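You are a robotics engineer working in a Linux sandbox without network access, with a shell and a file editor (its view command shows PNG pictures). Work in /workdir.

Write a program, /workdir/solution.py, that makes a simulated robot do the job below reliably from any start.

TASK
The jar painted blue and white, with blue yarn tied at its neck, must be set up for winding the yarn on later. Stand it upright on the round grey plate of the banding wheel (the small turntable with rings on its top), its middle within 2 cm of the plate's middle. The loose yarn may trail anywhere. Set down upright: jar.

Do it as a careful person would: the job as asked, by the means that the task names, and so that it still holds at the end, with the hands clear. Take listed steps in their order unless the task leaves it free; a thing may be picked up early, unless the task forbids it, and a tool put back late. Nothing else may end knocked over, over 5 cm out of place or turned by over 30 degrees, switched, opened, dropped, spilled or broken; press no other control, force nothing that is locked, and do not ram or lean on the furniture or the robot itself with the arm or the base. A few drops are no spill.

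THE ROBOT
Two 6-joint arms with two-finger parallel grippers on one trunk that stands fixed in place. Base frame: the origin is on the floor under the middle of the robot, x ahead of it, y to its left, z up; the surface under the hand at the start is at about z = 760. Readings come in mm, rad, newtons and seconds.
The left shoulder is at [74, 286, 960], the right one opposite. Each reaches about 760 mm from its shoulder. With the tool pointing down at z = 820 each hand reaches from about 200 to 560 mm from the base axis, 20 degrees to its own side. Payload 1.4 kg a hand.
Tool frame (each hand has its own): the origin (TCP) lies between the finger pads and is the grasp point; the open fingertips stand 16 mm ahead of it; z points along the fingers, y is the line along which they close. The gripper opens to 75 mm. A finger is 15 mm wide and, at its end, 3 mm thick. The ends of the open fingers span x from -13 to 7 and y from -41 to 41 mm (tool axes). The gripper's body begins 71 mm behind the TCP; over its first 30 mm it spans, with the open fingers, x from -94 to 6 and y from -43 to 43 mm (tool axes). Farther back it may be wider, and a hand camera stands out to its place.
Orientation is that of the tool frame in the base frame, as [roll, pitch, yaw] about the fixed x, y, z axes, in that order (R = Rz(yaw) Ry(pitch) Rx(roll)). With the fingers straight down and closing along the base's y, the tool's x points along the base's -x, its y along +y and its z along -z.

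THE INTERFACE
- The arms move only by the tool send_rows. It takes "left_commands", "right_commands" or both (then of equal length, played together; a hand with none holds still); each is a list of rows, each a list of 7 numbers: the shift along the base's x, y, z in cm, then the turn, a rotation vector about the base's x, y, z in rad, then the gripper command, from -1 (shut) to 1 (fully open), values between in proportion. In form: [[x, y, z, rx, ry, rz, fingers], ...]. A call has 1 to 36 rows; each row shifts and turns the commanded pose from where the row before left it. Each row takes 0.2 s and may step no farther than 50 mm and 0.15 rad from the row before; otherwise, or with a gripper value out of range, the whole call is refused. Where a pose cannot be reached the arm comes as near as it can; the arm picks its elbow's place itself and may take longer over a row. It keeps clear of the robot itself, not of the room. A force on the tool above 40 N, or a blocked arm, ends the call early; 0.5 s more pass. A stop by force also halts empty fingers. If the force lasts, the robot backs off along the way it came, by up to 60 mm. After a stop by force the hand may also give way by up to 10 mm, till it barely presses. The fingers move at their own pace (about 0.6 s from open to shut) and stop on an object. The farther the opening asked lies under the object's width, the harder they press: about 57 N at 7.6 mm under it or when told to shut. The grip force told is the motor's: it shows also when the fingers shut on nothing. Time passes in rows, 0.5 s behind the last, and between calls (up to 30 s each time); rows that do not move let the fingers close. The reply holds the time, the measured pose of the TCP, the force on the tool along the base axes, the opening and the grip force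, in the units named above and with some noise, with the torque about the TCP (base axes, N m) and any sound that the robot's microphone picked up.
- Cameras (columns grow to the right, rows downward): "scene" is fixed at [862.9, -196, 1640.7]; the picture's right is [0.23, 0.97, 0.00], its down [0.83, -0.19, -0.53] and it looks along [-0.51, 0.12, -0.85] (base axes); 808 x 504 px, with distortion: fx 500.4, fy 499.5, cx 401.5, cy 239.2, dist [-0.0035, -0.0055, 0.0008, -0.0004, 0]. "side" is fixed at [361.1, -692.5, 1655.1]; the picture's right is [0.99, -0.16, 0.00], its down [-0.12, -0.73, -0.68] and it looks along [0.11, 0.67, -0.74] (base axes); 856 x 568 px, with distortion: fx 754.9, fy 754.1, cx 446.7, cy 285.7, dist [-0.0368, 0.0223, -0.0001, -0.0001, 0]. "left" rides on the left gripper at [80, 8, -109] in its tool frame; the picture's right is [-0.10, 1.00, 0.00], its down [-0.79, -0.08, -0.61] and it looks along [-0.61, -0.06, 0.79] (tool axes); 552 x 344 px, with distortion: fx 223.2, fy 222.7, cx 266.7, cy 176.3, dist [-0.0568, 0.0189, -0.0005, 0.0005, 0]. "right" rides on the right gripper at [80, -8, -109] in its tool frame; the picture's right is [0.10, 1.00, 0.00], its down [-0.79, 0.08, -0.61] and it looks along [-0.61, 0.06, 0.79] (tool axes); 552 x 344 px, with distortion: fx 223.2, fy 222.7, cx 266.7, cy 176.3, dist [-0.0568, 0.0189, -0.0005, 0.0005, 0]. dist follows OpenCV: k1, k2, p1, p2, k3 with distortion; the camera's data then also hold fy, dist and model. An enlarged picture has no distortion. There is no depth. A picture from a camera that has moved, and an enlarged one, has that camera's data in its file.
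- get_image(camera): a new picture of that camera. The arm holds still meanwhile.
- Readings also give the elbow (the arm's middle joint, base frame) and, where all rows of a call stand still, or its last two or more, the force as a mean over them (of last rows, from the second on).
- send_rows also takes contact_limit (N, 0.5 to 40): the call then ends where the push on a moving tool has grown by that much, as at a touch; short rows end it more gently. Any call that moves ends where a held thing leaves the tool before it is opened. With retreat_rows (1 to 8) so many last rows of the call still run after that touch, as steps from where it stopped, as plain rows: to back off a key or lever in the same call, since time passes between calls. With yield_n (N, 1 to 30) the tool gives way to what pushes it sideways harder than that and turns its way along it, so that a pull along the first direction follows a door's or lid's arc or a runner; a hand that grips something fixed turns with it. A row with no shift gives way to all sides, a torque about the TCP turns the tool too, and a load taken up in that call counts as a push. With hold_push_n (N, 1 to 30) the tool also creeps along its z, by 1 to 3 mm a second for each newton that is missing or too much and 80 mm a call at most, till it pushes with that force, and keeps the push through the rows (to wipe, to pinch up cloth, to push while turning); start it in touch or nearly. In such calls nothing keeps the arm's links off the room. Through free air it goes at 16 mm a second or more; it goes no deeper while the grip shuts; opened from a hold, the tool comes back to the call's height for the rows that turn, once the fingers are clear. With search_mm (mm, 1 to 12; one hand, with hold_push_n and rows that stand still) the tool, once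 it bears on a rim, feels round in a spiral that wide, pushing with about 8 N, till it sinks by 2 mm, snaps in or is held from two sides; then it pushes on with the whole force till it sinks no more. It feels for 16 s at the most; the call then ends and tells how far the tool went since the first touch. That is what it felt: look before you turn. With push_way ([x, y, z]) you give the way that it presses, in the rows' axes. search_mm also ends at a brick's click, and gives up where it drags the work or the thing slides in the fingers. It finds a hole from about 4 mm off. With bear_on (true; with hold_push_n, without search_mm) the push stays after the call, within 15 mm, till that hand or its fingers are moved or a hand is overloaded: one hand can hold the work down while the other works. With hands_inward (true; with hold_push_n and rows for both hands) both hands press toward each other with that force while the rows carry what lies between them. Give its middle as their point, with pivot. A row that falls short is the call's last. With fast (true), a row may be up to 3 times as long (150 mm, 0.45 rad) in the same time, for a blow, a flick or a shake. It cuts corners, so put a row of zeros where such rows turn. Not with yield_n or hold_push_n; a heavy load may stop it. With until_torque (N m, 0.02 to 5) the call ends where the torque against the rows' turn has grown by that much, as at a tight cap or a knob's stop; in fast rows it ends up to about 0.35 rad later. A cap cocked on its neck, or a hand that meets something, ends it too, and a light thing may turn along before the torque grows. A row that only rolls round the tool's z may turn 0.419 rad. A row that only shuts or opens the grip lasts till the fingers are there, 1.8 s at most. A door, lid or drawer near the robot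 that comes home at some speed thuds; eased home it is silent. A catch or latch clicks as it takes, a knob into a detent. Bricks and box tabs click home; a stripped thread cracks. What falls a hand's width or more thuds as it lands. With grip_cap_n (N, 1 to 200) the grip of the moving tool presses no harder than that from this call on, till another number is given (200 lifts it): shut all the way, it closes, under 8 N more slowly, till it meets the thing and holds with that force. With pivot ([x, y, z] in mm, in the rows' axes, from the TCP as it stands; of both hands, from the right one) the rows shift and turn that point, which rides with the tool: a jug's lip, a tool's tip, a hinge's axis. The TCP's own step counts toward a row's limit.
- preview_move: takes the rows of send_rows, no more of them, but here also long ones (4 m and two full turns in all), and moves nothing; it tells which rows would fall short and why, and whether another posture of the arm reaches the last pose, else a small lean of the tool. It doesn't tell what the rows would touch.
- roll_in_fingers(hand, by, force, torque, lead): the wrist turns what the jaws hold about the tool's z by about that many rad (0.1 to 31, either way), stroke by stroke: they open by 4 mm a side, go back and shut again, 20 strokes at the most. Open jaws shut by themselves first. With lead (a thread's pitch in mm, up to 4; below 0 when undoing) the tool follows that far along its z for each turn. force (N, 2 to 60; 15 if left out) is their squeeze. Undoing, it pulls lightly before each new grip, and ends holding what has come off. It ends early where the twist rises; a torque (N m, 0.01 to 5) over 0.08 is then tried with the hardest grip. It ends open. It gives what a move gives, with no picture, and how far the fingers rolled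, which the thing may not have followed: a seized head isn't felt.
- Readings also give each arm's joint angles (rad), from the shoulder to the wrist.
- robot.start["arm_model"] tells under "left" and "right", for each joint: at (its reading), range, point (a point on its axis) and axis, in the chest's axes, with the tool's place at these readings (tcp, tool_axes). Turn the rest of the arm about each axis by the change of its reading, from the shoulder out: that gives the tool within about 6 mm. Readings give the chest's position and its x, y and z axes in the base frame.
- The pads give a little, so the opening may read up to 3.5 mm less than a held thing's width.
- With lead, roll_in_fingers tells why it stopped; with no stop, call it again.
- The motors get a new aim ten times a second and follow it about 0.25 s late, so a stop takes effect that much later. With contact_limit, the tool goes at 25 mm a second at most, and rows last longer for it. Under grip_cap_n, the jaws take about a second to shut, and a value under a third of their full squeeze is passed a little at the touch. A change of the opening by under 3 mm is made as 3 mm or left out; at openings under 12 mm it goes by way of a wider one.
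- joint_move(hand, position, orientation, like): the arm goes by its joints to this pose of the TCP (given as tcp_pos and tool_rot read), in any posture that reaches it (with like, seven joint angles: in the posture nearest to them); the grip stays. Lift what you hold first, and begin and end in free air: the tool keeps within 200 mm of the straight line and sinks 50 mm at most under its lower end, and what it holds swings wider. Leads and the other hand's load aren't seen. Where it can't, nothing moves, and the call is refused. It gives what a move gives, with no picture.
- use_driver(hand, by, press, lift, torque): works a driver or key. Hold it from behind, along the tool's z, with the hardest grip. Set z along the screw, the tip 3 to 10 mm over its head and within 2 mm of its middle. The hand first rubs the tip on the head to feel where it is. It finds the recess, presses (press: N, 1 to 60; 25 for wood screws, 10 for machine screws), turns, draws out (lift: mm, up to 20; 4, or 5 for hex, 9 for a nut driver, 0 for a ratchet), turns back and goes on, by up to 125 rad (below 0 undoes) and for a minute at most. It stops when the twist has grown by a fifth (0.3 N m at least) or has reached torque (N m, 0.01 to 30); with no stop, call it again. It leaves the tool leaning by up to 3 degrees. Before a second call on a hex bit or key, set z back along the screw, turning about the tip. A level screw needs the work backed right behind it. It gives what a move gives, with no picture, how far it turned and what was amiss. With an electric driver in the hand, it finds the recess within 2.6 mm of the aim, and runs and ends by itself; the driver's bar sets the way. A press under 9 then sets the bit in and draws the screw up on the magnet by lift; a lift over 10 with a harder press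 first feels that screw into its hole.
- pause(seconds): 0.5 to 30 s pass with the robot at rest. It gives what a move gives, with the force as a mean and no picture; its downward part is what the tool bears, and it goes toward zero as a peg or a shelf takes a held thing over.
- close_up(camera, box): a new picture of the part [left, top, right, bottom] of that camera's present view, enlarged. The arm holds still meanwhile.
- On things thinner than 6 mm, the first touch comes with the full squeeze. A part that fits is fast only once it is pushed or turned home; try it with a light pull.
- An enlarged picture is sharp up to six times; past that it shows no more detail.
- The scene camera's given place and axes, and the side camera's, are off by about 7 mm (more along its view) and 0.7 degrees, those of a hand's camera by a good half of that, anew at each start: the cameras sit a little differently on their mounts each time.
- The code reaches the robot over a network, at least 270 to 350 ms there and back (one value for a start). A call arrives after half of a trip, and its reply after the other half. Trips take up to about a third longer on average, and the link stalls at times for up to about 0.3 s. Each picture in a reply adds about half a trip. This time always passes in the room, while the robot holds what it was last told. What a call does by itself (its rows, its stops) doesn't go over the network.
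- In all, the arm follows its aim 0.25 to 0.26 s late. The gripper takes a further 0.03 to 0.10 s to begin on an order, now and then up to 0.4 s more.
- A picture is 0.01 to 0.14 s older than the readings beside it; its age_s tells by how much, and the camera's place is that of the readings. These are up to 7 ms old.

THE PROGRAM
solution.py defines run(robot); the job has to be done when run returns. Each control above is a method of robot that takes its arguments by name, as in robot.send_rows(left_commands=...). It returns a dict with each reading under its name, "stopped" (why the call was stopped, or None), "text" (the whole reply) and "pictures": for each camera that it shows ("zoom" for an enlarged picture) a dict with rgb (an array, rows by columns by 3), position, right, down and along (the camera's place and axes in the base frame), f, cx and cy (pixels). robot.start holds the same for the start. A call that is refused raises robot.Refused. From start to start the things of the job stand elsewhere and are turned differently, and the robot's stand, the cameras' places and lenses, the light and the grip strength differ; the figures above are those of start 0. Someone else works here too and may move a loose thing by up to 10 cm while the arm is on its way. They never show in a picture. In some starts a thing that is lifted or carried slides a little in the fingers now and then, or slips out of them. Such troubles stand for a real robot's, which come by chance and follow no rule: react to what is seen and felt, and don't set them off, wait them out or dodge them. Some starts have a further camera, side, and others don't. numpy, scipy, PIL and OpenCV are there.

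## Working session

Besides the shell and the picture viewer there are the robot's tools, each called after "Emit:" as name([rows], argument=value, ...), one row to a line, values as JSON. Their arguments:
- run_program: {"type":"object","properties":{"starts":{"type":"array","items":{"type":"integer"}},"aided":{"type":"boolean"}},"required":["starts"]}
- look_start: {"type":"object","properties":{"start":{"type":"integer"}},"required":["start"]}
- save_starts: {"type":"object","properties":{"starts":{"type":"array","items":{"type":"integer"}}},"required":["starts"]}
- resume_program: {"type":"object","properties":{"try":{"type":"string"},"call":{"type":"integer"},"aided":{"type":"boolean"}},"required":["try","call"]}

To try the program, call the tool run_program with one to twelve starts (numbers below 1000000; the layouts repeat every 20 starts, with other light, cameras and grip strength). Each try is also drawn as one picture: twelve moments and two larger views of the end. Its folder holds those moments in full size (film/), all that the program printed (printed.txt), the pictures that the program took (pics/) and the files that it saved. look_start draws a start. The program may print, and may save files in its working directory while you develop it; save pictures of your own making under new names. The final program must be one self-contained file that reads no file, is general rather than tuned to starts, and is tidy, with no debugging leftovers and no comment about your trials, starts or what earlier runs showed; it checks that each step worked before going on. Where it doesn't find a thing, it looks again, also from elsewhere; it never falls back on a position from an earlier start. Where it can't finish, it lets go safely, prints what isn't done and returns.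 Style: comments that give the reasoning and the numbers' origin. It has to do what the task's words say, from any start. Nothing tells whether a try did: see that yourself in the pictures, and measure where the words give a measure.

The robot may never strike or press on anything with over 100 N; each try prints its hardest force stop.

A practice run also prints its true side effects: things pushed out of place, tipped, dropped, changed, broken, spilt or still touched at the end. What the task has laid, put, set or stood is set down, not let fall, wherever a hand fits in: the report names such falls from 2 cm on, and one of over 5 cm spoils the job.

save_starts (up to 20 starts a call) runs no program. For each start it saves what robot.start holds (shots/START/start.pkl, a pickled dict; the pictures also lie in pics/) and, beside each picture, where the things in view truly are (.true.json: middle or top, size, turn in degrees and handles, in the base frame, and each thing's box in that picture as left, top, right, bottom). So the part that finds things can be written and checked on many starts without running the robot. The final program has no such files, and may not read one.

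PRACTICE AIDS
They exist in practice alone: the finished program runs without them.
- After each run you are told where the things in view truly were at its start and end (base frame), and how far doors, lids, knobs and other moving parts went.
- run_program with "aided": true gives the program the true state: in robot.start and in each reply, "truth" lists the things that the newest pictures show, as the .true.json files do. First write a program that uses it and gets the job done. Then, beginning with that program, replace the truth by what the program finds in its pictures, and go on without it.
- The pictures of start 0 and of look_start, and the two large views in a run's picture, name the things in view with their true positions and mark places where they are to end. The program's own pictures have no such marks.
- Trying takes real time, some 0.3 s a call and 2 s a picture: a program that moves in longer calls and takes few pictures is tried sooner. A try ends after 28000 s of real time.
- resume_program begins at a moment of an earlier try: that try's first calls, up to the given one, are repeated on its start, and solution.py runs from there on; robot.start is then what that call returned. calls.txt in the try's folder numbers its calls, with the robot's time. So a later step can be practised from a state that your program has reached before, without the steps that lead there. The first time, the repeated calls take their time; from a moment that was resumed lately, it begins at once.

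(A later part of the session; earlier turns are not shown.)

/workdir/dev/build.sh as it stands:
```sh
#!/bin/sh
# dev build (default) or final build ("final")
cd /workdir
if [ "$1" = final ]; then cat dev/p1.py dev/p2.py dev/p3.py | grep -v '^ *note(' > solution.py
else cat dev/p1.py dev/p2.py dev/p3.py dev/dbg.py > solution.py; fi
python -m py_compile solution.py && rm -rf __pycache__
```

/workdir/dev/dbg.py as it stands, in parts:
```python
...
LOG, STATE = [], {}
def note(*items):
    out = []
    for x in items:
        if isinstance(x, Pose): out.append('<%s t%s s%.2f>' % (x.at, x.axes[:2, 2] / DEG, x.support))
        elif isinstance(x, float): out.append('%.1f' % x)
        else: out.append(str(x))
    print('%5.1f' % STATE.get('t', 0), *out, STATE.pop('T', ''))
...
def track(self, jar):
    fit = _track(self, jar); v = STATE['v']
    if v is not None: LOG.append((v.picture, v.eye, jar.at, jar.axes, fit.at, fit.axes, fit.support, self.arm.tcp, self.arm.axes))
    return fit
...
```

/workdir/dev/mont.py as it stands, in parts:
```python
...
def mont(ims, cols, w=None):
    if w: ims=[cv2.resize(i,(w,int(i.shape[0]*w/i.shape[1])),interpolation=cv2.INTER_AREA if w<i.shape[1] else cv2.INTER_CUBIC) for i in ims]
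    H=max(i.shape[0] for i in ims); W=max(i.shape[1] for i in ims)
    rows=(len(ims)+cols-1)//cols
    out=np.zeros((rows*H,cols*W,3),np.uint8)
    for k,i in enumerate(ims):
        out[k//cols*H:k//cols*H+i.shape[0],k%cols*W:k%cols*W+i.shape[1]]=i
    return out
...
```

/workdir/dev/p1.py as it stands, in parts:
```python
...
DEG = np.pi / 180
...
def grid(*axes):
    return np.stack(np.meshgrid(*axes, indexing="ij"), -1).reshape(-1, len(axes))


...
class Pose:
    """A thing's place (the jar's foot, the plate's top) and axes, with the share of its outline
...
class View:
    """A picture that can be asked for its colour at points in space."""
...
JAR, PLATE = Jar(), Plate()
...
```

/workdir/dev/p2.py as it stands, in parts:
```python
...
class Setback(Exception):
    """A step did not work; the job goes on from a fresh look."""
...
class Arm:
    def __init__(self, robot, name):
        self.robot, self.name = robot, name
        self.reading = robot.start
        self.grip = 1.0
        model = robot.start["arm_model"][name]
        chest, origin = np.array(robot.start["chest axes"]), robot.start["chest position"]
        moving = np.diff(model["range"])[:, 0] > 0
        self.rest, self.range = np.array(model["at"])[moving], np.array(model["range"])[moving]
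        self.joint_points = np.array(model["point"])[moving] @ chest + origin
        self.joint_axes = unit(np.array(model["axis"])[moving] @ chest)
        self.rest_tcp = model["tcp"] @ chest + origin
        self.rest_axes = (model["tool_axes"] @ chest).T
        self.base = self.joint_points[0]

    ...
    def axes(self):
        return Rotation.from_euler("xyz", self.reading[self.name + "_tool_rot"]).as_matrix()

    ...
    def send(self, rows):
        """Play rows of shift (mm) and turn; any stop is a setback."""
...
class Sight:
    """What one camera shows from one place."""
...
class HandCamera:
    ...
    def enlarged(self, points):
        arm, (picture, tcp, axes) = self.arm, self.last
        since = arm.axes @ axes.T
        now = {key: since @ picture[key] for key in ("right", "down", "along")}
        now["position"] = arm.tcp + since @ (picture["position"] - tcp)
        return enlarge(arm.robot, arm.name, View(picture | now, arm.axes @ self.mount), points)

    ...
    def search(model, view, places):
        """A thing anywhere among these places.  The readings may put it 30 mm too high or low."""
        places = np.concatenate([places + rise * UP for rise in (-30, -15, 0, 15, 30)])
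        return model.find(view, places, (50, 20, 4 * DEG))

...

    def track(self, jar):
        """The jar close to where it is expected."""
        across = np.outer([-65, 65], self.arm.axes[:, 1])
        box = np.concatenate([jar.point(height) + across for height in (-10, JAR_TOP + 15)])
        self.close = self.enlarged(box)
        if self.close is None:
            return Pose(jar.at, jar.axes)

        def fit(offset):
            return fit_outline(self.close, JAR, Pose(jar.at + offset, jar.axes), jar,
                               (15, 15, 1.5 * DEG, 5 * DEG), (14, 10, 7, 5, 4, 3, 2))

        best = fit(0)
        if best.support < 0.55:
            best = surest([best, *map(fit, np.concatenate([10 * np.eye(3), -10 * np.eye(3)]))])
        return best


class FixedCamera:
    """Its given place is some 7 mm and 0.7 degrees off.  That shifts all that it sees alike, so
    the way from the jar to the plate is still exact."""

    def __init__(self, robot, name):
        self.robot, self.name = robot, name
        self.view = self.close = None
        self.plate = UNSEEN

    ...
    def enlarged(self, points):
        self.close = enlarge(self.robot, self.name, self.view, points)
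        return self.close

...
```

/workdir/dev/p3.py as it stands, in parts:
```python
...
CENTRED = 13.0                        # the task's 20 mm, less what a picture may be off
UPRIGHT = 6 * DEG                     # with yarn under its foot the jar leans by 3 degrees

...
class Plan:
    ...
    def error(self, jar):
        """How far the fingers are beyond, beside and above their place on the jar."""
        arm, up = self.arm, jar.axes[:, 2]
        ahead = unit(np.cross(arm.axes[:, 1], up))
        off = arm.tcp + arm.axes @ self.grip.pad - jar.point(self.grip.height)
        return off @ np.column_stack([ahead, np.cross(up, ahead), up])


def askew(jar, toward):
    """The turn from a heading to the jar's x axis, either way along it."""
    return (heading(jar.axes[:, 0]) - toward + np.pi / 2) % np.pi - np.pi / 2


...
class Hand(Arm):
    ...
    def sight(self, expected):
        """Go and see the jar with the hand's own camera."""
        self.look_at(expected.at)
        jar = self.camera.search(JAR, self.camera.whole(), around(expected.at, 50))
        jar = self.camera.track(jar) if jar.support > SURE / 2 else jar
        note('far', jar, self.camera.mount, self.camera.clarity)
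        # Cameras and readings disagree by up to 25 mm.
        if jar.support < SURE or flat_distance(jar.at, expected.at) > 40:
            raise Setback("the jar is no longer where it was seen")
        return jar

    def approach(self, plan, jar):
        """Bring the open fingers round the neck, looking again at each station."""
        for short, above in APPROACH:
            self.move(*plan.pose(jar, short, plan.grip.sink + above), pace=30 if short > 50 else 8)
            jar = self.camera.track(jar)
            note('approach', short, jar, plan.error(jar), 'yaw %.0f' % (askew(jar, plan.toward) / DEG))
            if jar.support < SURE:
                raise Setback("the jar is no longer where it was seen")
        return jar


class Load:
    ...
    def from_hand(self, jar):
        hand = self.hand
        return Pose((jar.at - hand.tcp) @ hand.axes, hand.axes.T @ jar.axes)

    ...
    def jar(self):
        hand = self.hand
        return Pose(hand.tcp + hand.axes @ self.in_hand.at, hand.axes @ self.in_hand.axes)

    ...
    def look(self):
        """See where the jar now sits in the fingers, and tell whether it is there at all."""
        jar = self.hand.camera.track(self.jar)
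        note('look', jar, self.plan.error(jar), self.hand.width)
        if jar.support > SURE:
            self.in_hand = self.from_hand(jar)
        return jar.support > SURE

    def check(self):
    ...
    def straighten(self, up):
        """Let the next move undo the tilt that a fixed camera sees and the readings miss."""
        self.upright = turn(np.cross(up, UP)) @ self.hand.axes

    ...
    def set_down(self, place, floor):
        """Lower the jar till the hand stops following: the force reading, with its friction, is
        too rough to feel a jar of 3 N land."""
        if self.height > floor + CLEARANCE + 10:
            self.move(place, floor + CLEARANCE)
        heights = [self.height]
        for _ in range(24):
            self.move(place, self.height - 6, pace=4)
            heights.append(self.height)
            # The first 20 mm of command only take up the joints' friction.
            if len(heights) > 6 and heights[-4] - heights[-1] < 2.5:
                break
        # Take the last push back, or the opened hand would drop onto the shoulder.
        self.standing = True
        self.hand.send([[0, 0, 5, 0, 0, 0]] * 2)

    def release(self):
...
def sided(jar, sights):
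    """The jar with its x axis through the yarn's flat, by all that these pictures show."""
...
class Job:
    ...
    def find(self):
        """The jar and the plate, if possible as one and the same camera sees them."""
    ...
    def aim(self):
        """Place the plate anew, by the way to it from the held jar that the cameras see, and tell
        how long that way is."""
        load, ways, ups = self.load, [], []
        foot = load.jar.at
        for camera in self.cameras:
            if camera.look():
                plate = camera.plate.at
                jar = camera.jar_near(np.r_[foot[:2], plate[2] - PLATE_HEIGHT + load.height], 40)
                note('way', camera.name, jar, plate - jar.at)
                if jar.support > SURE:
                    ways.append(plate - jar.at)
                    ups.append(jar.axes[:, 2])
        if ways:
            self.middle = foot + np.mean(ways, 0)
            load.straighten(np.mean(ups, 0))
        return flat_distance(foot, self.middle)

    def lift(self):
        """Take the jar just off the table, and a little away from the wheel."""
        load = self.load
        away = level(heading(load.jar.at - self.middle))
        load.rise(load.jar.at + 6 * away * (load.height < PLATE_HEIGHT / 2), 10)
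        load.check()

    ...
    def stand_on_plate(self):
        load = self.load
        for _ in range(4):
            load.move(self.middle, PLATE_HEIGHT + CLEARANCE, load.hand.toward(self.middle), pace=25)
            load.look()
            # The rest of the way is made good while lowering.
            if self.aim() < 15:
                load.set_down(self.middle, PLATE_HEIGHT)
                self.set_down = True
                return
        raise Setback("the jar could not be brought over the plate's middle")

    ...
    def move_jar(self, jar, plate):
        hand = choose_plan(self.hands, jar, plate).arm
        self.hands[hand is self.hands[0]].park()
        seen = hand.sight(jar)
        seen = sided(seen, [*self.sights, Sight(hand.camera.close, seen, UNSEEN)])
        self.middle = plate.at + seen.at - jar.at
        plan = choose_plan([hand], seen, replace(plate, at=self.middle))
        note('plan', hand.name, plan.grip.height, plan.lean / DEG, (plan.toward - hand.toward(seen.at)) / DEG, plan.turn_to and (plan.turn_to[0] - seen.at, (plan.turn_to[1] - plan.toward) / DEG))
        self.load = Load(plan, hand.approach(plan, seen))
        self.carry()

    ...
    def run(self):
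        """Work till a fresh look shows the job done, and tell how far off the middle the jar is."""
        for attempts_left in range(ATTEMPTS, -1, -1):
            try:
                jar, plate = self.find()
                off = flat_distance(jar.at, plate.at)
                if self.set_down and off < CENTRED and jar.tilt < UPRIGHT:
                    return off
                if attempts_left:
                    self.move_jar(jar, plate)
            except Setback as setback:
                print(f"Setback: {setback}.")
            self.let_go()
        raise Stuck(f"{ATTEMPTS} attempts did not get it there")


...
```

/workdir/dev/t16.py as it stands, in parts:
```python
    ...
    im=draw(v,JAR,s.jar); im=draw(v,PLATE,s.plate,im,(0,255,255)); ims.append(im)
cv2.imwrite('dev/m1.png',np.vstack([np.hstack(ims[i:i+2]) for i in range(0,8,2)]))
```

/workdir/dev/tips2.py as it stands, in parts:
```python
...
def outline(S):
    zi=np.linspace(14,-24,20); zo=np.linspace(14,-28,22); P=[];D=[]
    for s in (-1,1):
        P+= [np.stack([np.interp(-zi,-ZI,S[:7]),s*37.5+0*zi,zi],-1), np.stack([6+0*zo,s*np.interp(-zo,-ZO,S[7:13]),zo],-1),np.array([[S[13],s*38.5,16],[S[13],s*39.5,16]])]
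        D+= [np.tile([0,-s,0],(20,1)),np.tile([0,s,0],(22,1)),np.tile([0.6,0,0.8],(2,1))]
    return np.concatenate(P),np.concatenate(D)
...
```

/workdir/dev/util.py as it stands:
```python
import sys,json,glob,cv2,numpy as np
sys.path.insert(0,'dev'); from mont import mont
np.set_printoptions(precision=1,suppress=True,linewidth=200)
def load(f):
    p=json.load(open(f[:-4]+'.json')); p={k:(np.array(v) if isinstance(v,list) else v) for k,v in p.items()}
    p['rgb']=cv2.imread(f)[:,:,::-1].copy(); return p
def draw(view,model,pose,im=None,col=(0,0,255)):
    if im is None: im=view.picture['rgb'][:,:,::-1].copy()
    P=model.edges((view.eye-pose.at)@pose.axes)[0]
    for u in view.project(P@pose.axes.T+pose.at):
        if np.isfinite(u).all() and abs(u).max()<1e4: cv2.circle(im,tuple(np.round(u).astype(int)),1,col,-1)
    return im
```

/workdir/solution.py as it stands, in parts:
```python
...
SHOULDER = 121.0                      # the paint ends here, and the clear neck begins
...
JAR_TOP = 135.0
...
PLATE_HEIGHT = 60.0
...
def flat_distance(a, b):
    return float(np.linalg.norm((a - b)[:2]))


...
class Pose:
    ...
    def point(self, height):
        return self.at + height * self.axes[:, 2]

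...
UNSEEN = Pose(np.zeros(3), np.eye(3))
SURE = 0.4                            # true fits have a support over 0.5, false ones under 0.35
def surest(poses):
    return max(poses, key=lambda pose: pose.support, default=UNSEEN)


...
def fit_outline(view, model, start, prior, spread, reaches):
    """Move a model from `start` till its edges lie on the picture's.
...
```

```bash
cd /workdir; P=runs/021_start25/pics; cat > dev/t17.py <<'EOF'
from util import *; from p1 import *; import pickle
L=pickle.load(open('runs/021_start25/log.pkl','rb')); ims=[]
for k in (1,4):
    pic,eye,a0,A0,a,A,sup,tcp,TA=L[k]; v=View(pic,eye-pic['position']); ims.append(draw(v,JAR,Pose(a,A))[::-1,::-1].copy())
P='runs/021_start25/pics/'
for f,at in (('164_zoom.png',[432.5,60.1,824.]),('167_zoom.png',[453.3,53.9,814.8])):
    v=View(load(P+f)); j=JAR.find(v,np.array(at)+grid(np.arange(-70,71,5.),np.arange(-70,71,5.),[0]),(30,4,4*DEG),2); print(j.at,j.support,j.tilt/DEG); ims.append(draw(v,JAR,j))
cv2.imwrite('dev/m1.png',mont(ims,2,600))
EOF
python dev/t17.py
```

```text
[432.5  60.  821.4] 0.4810606060606061 0.25845354856104974
[450.6  57.2 814.9] 0.4959677419354839 0.2903939144373079
```

View /workdir/dev/m1.png

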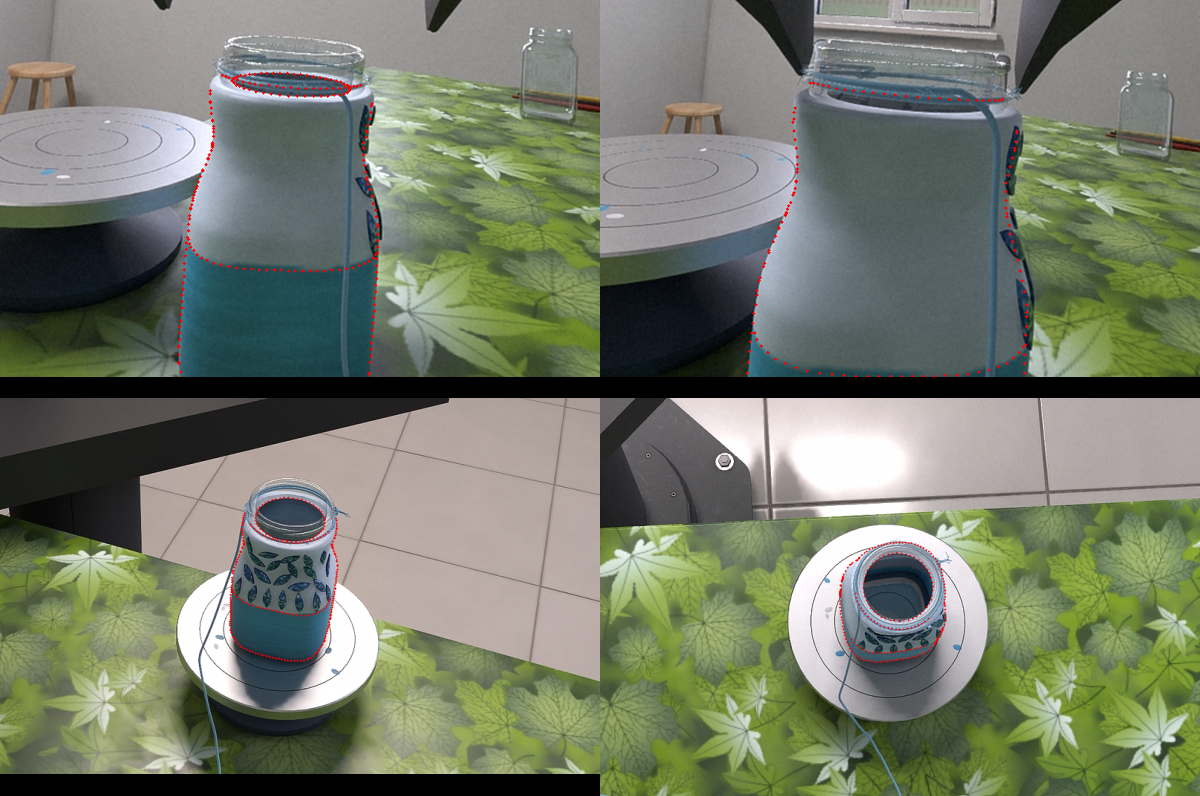

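```bash
cd /workdir; python - <<'EOF'
import glob,re,numpy as np,pickle
np.set_printoptions(precision=2,suppress=True,linewidth=200)
A={};
for f in sorted(glob.glob('runs/02[01]_*/trace.txt')):
    for l in open(f):
        m=re.search(r' s(0\.\d\d)>',l)
        if ' approach ' in l: A.setdefault('app'+l.split()[2],[]).append(float(m[1]))
        elif ' far ' in l: A.setdefault('far',[]).append(float(m[1]))
        elif ' look ' in l:
            w=float(re.search(r'\] (\d\d\.\d)',l.split('>')[1])[1]); A.setdefault('open' if w>74.5 else 'held',[]).append(float(m[1]))
        elif ' way ' in l: A.setdefault('way'+l.split()[2],[]).append(float(m[1]))
        elif ' survey ' in l:
            s=[float(x) for x in re.findall(r' s(\d\.\d\d)>',l)]; A.setdefault('survey jar',[]).extend(s[::2]); A.setdefault('survey plate',[]).extend(s[1::2])
for k,v in A.items():
    v=np.sort(v); print(k,len(v),v[:10],'med',np.median(v),v[-5:])
J=[]
for f in sorted(glob.glob('runs/02[01]_*/log.pkl')):
    for pic,eye,a0,A0,a,Aa,sup,tcp,TA in pickle.load(open(f,'rb')):
        if 0.2<sup<0.5: J.append((sup,np.linalg.norm(a+100*Aa[:,2]-a0-100*A0[:,2])))
J=np.array(sorted(J)); print(J.T.round(2))
EOF
```

```text
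survey jar 114 [0.46 0.46 0.47 0.48 0.48 0.49 0.5  0.5  0.51 0.51] med 0.715 [0.85 0.86 0.87 0.88 0.88]
survey plate 114 [0.57 0.85 0.86 0.86 0.87 0.87 0.87 0.87 0.87 0.88] med 0.94 [0.97 0.97 0.98 0.98 0.98]
far 37 [0.59 0.66 0.68 0.7  0.7  0.7  0.7  0.71 0.72 0.72] med 0.74 [0.79 0.8  0.8  0.8  0.82]
app90 37 [0.51 0.59 0.59 0.6  0.6  0.6  0.61 0.61 0.63 0.65] med 0.69 [0.78 0.8  0.82 0.83 0.83]
app45 37 [0.47 0.48 0.49 0.5  0.52 0.52 0.52 0.54 0.56 0.57] med 0.63 [0.77 0.79 0.79 0.8  0.84]
app18 37 [0.38 0.4  0.41 0.43 0.44 0.45 0.45 0.49 0.53 0.53] med 0.61 [0.76 0.77 0.78 0.82 0.86]
app3 36 [0.38 0.38 0.38 0.44 0.45 0.46 0.49 0.51 0.54 0.58] med 0.615 [0.75 0.77 0.79 0.8  0.85]
held 125 [0.08 0.35 0.38 0.38 0.4  0.41 0.42 0.42 0.43 0.43] med 0.59 [0.69 0.69 0.71 0.72 0.73]
wayscene 71 [0.33 0.36 0.37 0.39 0.39 0.42 0.44 0.44 0.46 0.46] med 0.65 [0.83 0.83 0.84 0.86 0.86]
wayside 66 [0.06 0.07 0.21 0.22 0.23 0.24 0.28 0.31 0.35 0.38] med 0.62 [0.75 0.76 0.77 0.78 0.85]
open 32 [0.03 0.07 0.07 0.08 0.08 0.08 0.08 0.08 0.08 0.09] med 0.1 [0.16 0.2  0.21 0.22 0.25]
[[ 0.2   0.21  0.22  0.25  0.35  0.38  0.38  0.38  0.38  0.38  0.38  0.4   0.4   0.41  0.41  0.42  0.42  0.43  0.43  0.43  0.43  0.44  0.44  0.44  0.44  0.45  0.45  0.45  0.45  0.46  0.46  0.47
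   0.47  0.48  0.48  0.48  0.49  0.49  0.49  0.49  0.49  0.49  0.5 ]
 [21.57 23.96  9.22 23.29  2.29  1.35  0.82  9.26  1.05  1.33  6.67  5.31  1.78  8.73  0.41  0.73  4.45  0.24  2.12  2.35  1.23  1.75  2.1   1.31  0.46  0.39  1.42  2.    0.66  0.72  1.65  1.69
   4.02  0.69  5.8   2.47  0.71  0.84  0.93  1.6   1.24  0.51  2.38]]
```

```bash
cd /workdir; grep -n ' look .* s0.08>' runs/02[01]_*/trace.txt | cut -c1-200 | awk '{print}' | grep -v ' 7[45]\.[0-9] ' ; grep -n ' look .* s0.08>' runs/02[01]_*/trace.txt | cut -c1-160
```

```text
runs/020_start1/trace.txt:99:255.9 look <[724.5 -83.9 878.4] t[-3.1  2. ] s0.08> [15.9 -2.1 -2.8] 75.0 T[738.0, -93.0] 760.0 0
runs/020_start17/trace.txt:59:110.8 look <[415.2  15.7 863.4] t[ 0.3 -1.4] s0.08> [ 4.4  6.  -6.8] 75.2 T[410.0, 19.0] 820.0 0
runs/020_start6/trace.txt:35: 77.7 look <[650.1  23.8 864. ] t[4.1 0.3] s0.08> [ 5.   6.3 -4.7] 74.9 T[643.0, 30.0] 759.0 3
runs/020_start6/trace.txt:65:159.7 look <[614.8 -19.1 861.2] t[ 5.7 -0.2] s0.08> [ -4.5   1.1 -15.8] 74.9 T[618.0, -5.0] 762.0 0
runs/021_start20/trace.txt:92:197.2 look <[407.9  23.7 854.2] t[ 1.4 -2. ] s0.08> [-2.1 -0.2 13.3] 75.0 
runs/021_start21/trace.txt:42: 99.1 look <[ 688.6 -110.6  813. ] t[-2.9  2.5] s0.08> [-7.5 -7.6  2.7] 74.5 
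runs/021_start30/trace.txt:94:214.5 look <[451.2  74.9 861.8] t[ 1.  -4.2] s0.08> [-12.6   3.4   8.9] 75.0 
```

```bash
cd /workdir; for d in shots/*; do echo -n "$(basename $d):$(ls $d/pics/*.png | wc -l) "; done; echo
python - <<'EOF'
p2=open('dev/p2.py').read()
old=p2[p2.index('    def track(self, jar):'):p2.index('class FixedCamera:')]
new='''    def track(self, jar):
        """The jar close to where it is expected, or None."""
        across = np.outer([-65, 65], self.arm.axes[:, 1])
        box = np.concatenate([jar.point(height) + across for height in (-10, JAR_TOP + 15)])
        self.close = self.enlarged(box)
        if self.close is None:
            return None

        def fit(offset):
            return fit_outline(self.close, JAR, Pose(jar.at + offset, jar.axes), jar,
                               (15, 15, 1.5 * DEG, 5 * DEG), (14, 10, 7, 5, 4, 3, 2))

        best = fit(0)
        if best.support < 0.55:
            best = surest([best, *map(fit, np.concatenate([10 * np.eye(3), -10 * np.eye(3)]))])
        note('track', best, best.point(SHOULDER) - jar.point(SHOULDER))
        # From close by, fingers and raised leaves hide much of the outline.  So a weaker fit will
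        # do if it lies as expected: one that has nothing to hold on to wanders off.
        steady = np.linalg.norm(best.point(SHOULDER) - jar.point(SHOULDER)) < 7
        return best if best.support > (0.75 * SURE if steady else SURE) else None


'''
p2=p2.replace(old,new)
open('dev/p2.py','w').write(p2)

p3=open('dev/p3.py').read()
def rep(a,b):
    global p3
    assert p3.count(a)==1,a
    p3=p3.replace(a,b)
rep('''        jar = self.camera.track(jar) if jar.support > SURE / 2 else jar
        note('far', jar, self.camera.mount, self.camera.clarity)
        # Cameras and readings disagree by up to 25 mm.
        if jar.support < SURE or flat_distance(jar.at, expected.at) > 40:
''','''        jar = jar.support > SURE / 2 and self.camera.track(jar)
        note('far', jar, self.camera.mount, self.camera.clarity)
        # Cameras and readings disagree by up to 25 mm.
        if not jar or flat_distance(jar.at, expected.at) > 40:
''')
rep('''            note('approach', short, jar, plan.error(jar), 'yaw %.0f' % (askew(jar, plan.toward) / DEG))
            if jar.support < SURE:
                raise Setback("the jar is no longer where it was seen")
''','''            if not jar:
                raise Setback("the hand's camera lost sight of the jar")
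            note('approach', short, plan.error(jar), 'yaw %.0f' % (askew(jar, plan.toward) / DEG))
''')
rep('''"""Bring the open fingers round the neck, looking again at each station."""''','''"""Bring the open fingers to the jar, looking again at each station."""''')
rep('''        note('look', jar, self.plan.error(jar), self.hand.width)
        if jar.support > SURE:
            self.in_hand = self.from_hand(jar)
        return jar.support > SURE
''','''        note('look', jar and self.plan.error(jar), self.hand.width)
        if jar:
            self.in_hand = self.from_hand(jar)
        return bool(jar)
''')
rep('''            # The first 20 mm of command only take up the joints' friction.
            if len(heights) > 6 and heights[-4] - heights[-1] < 2.5:
                break
        # Take the last push back, or the opened hand would drop onto the shoulder.
        self.standing = True
        self.hand.send([[0, 0, 5, 0, 0, 0]] * 2)
''','''            # The first three steps only take up the joints' friction.  A halt that comes too high
            # up may be friction as well, and has to last longer to count.
            steps = 3 if self.height < floor + 18 else 7
            if len(heights) > steps + 3 and heights[-steps - 1] - heights[-1] < 2.5:
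                self.standing = True
                # Take the push back, or the opened hand would drop onto the shoulder.
                self.hand.send([[0, 0, 5, 0, 0, 0]] * (steps - 1))
                return
        raise Setback("the jar did not come to rest")
''')
rep('''        if ways:
            self.middle = foot + np.mean(ways, 0)
            load.straighten(np.mean(ups, 0))
''','''        if ways:
            self.middle = foot + np.mean(ways, 0)
            if not load.standing:
                load.straighten(np.mean(ups, 0))
''')
rep('''            # The rest of the way is made good while lowering.
            if self.aim() < 15:
                load.set_down(self.middle, PLATE_HEIGHT)
                self.set_down = True
                return
''','''            if self.aim() > 15:       # less than that is made good while lowering
                continue
            load.set_down(self.middle, PLATE_HEIGHT)
            if load.height < PLATE_HEIGHT / 2:
                raise Setback("the plate was no longer under the jar")
            if self.aim() < CENTRED:
                self.set_down = True
                return
            self.lift()
''')
rep('''                off = flat_distance(jar.at, plate.at)
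''','''                off = flat_distance(jar.point(JAR_TOP / 2), plate.at)
''')
rep('''UPRIGHT = 6 * DEG                     # with yarn under its foot the jar leans by 3 degrees''','''UPRIGHT = 8 * DEG                     # yarn under the foot gives 3 degrees, a steep view may add 4''')
rep('''        seen = sided(seen, [*self.sights, Sight(hand.camera.close, seen, UNSEEN)])''','''        seen = sided(seen, [*self.sights, Sight(hand.camera.close, seen, UNSEEN)])''')
open('dev/p3.py','w').write(p3)

d=open('dev/dbg.py').read()
d=d.replace("if v is not None: LOG.append((v.picture, v.eye, jar.at, jar.axes, fit.at, fit.axes, fit.support, self.arm.tcp, self.arm.axes))","f = fit or Pose(jar.at, jar.axes)\n    if v is not None: LOG.append((v.picture, v.eye, jar.at, jar.axes, f.at, f.axes, f.support, self.arm.tcp, self.arm.axes))")
open('dev/dbg.py','w').write(d)
EOF
dev/build.sh
cat >> solution.py <<'EOF'
_init = Job.__init__
def init(self, robot):
    _init(self, robot); self.cameras = self.cameras[:1]
Job.__init__ = init
EOF
```

```text
0:4 1:4 10:4 11:4 12:4 13:4 14:4 15:4 16:4 17:4 18:4 19:4 2:4 3:4 4:4 5:4 6:4 7:4 8:4 9:4 
```

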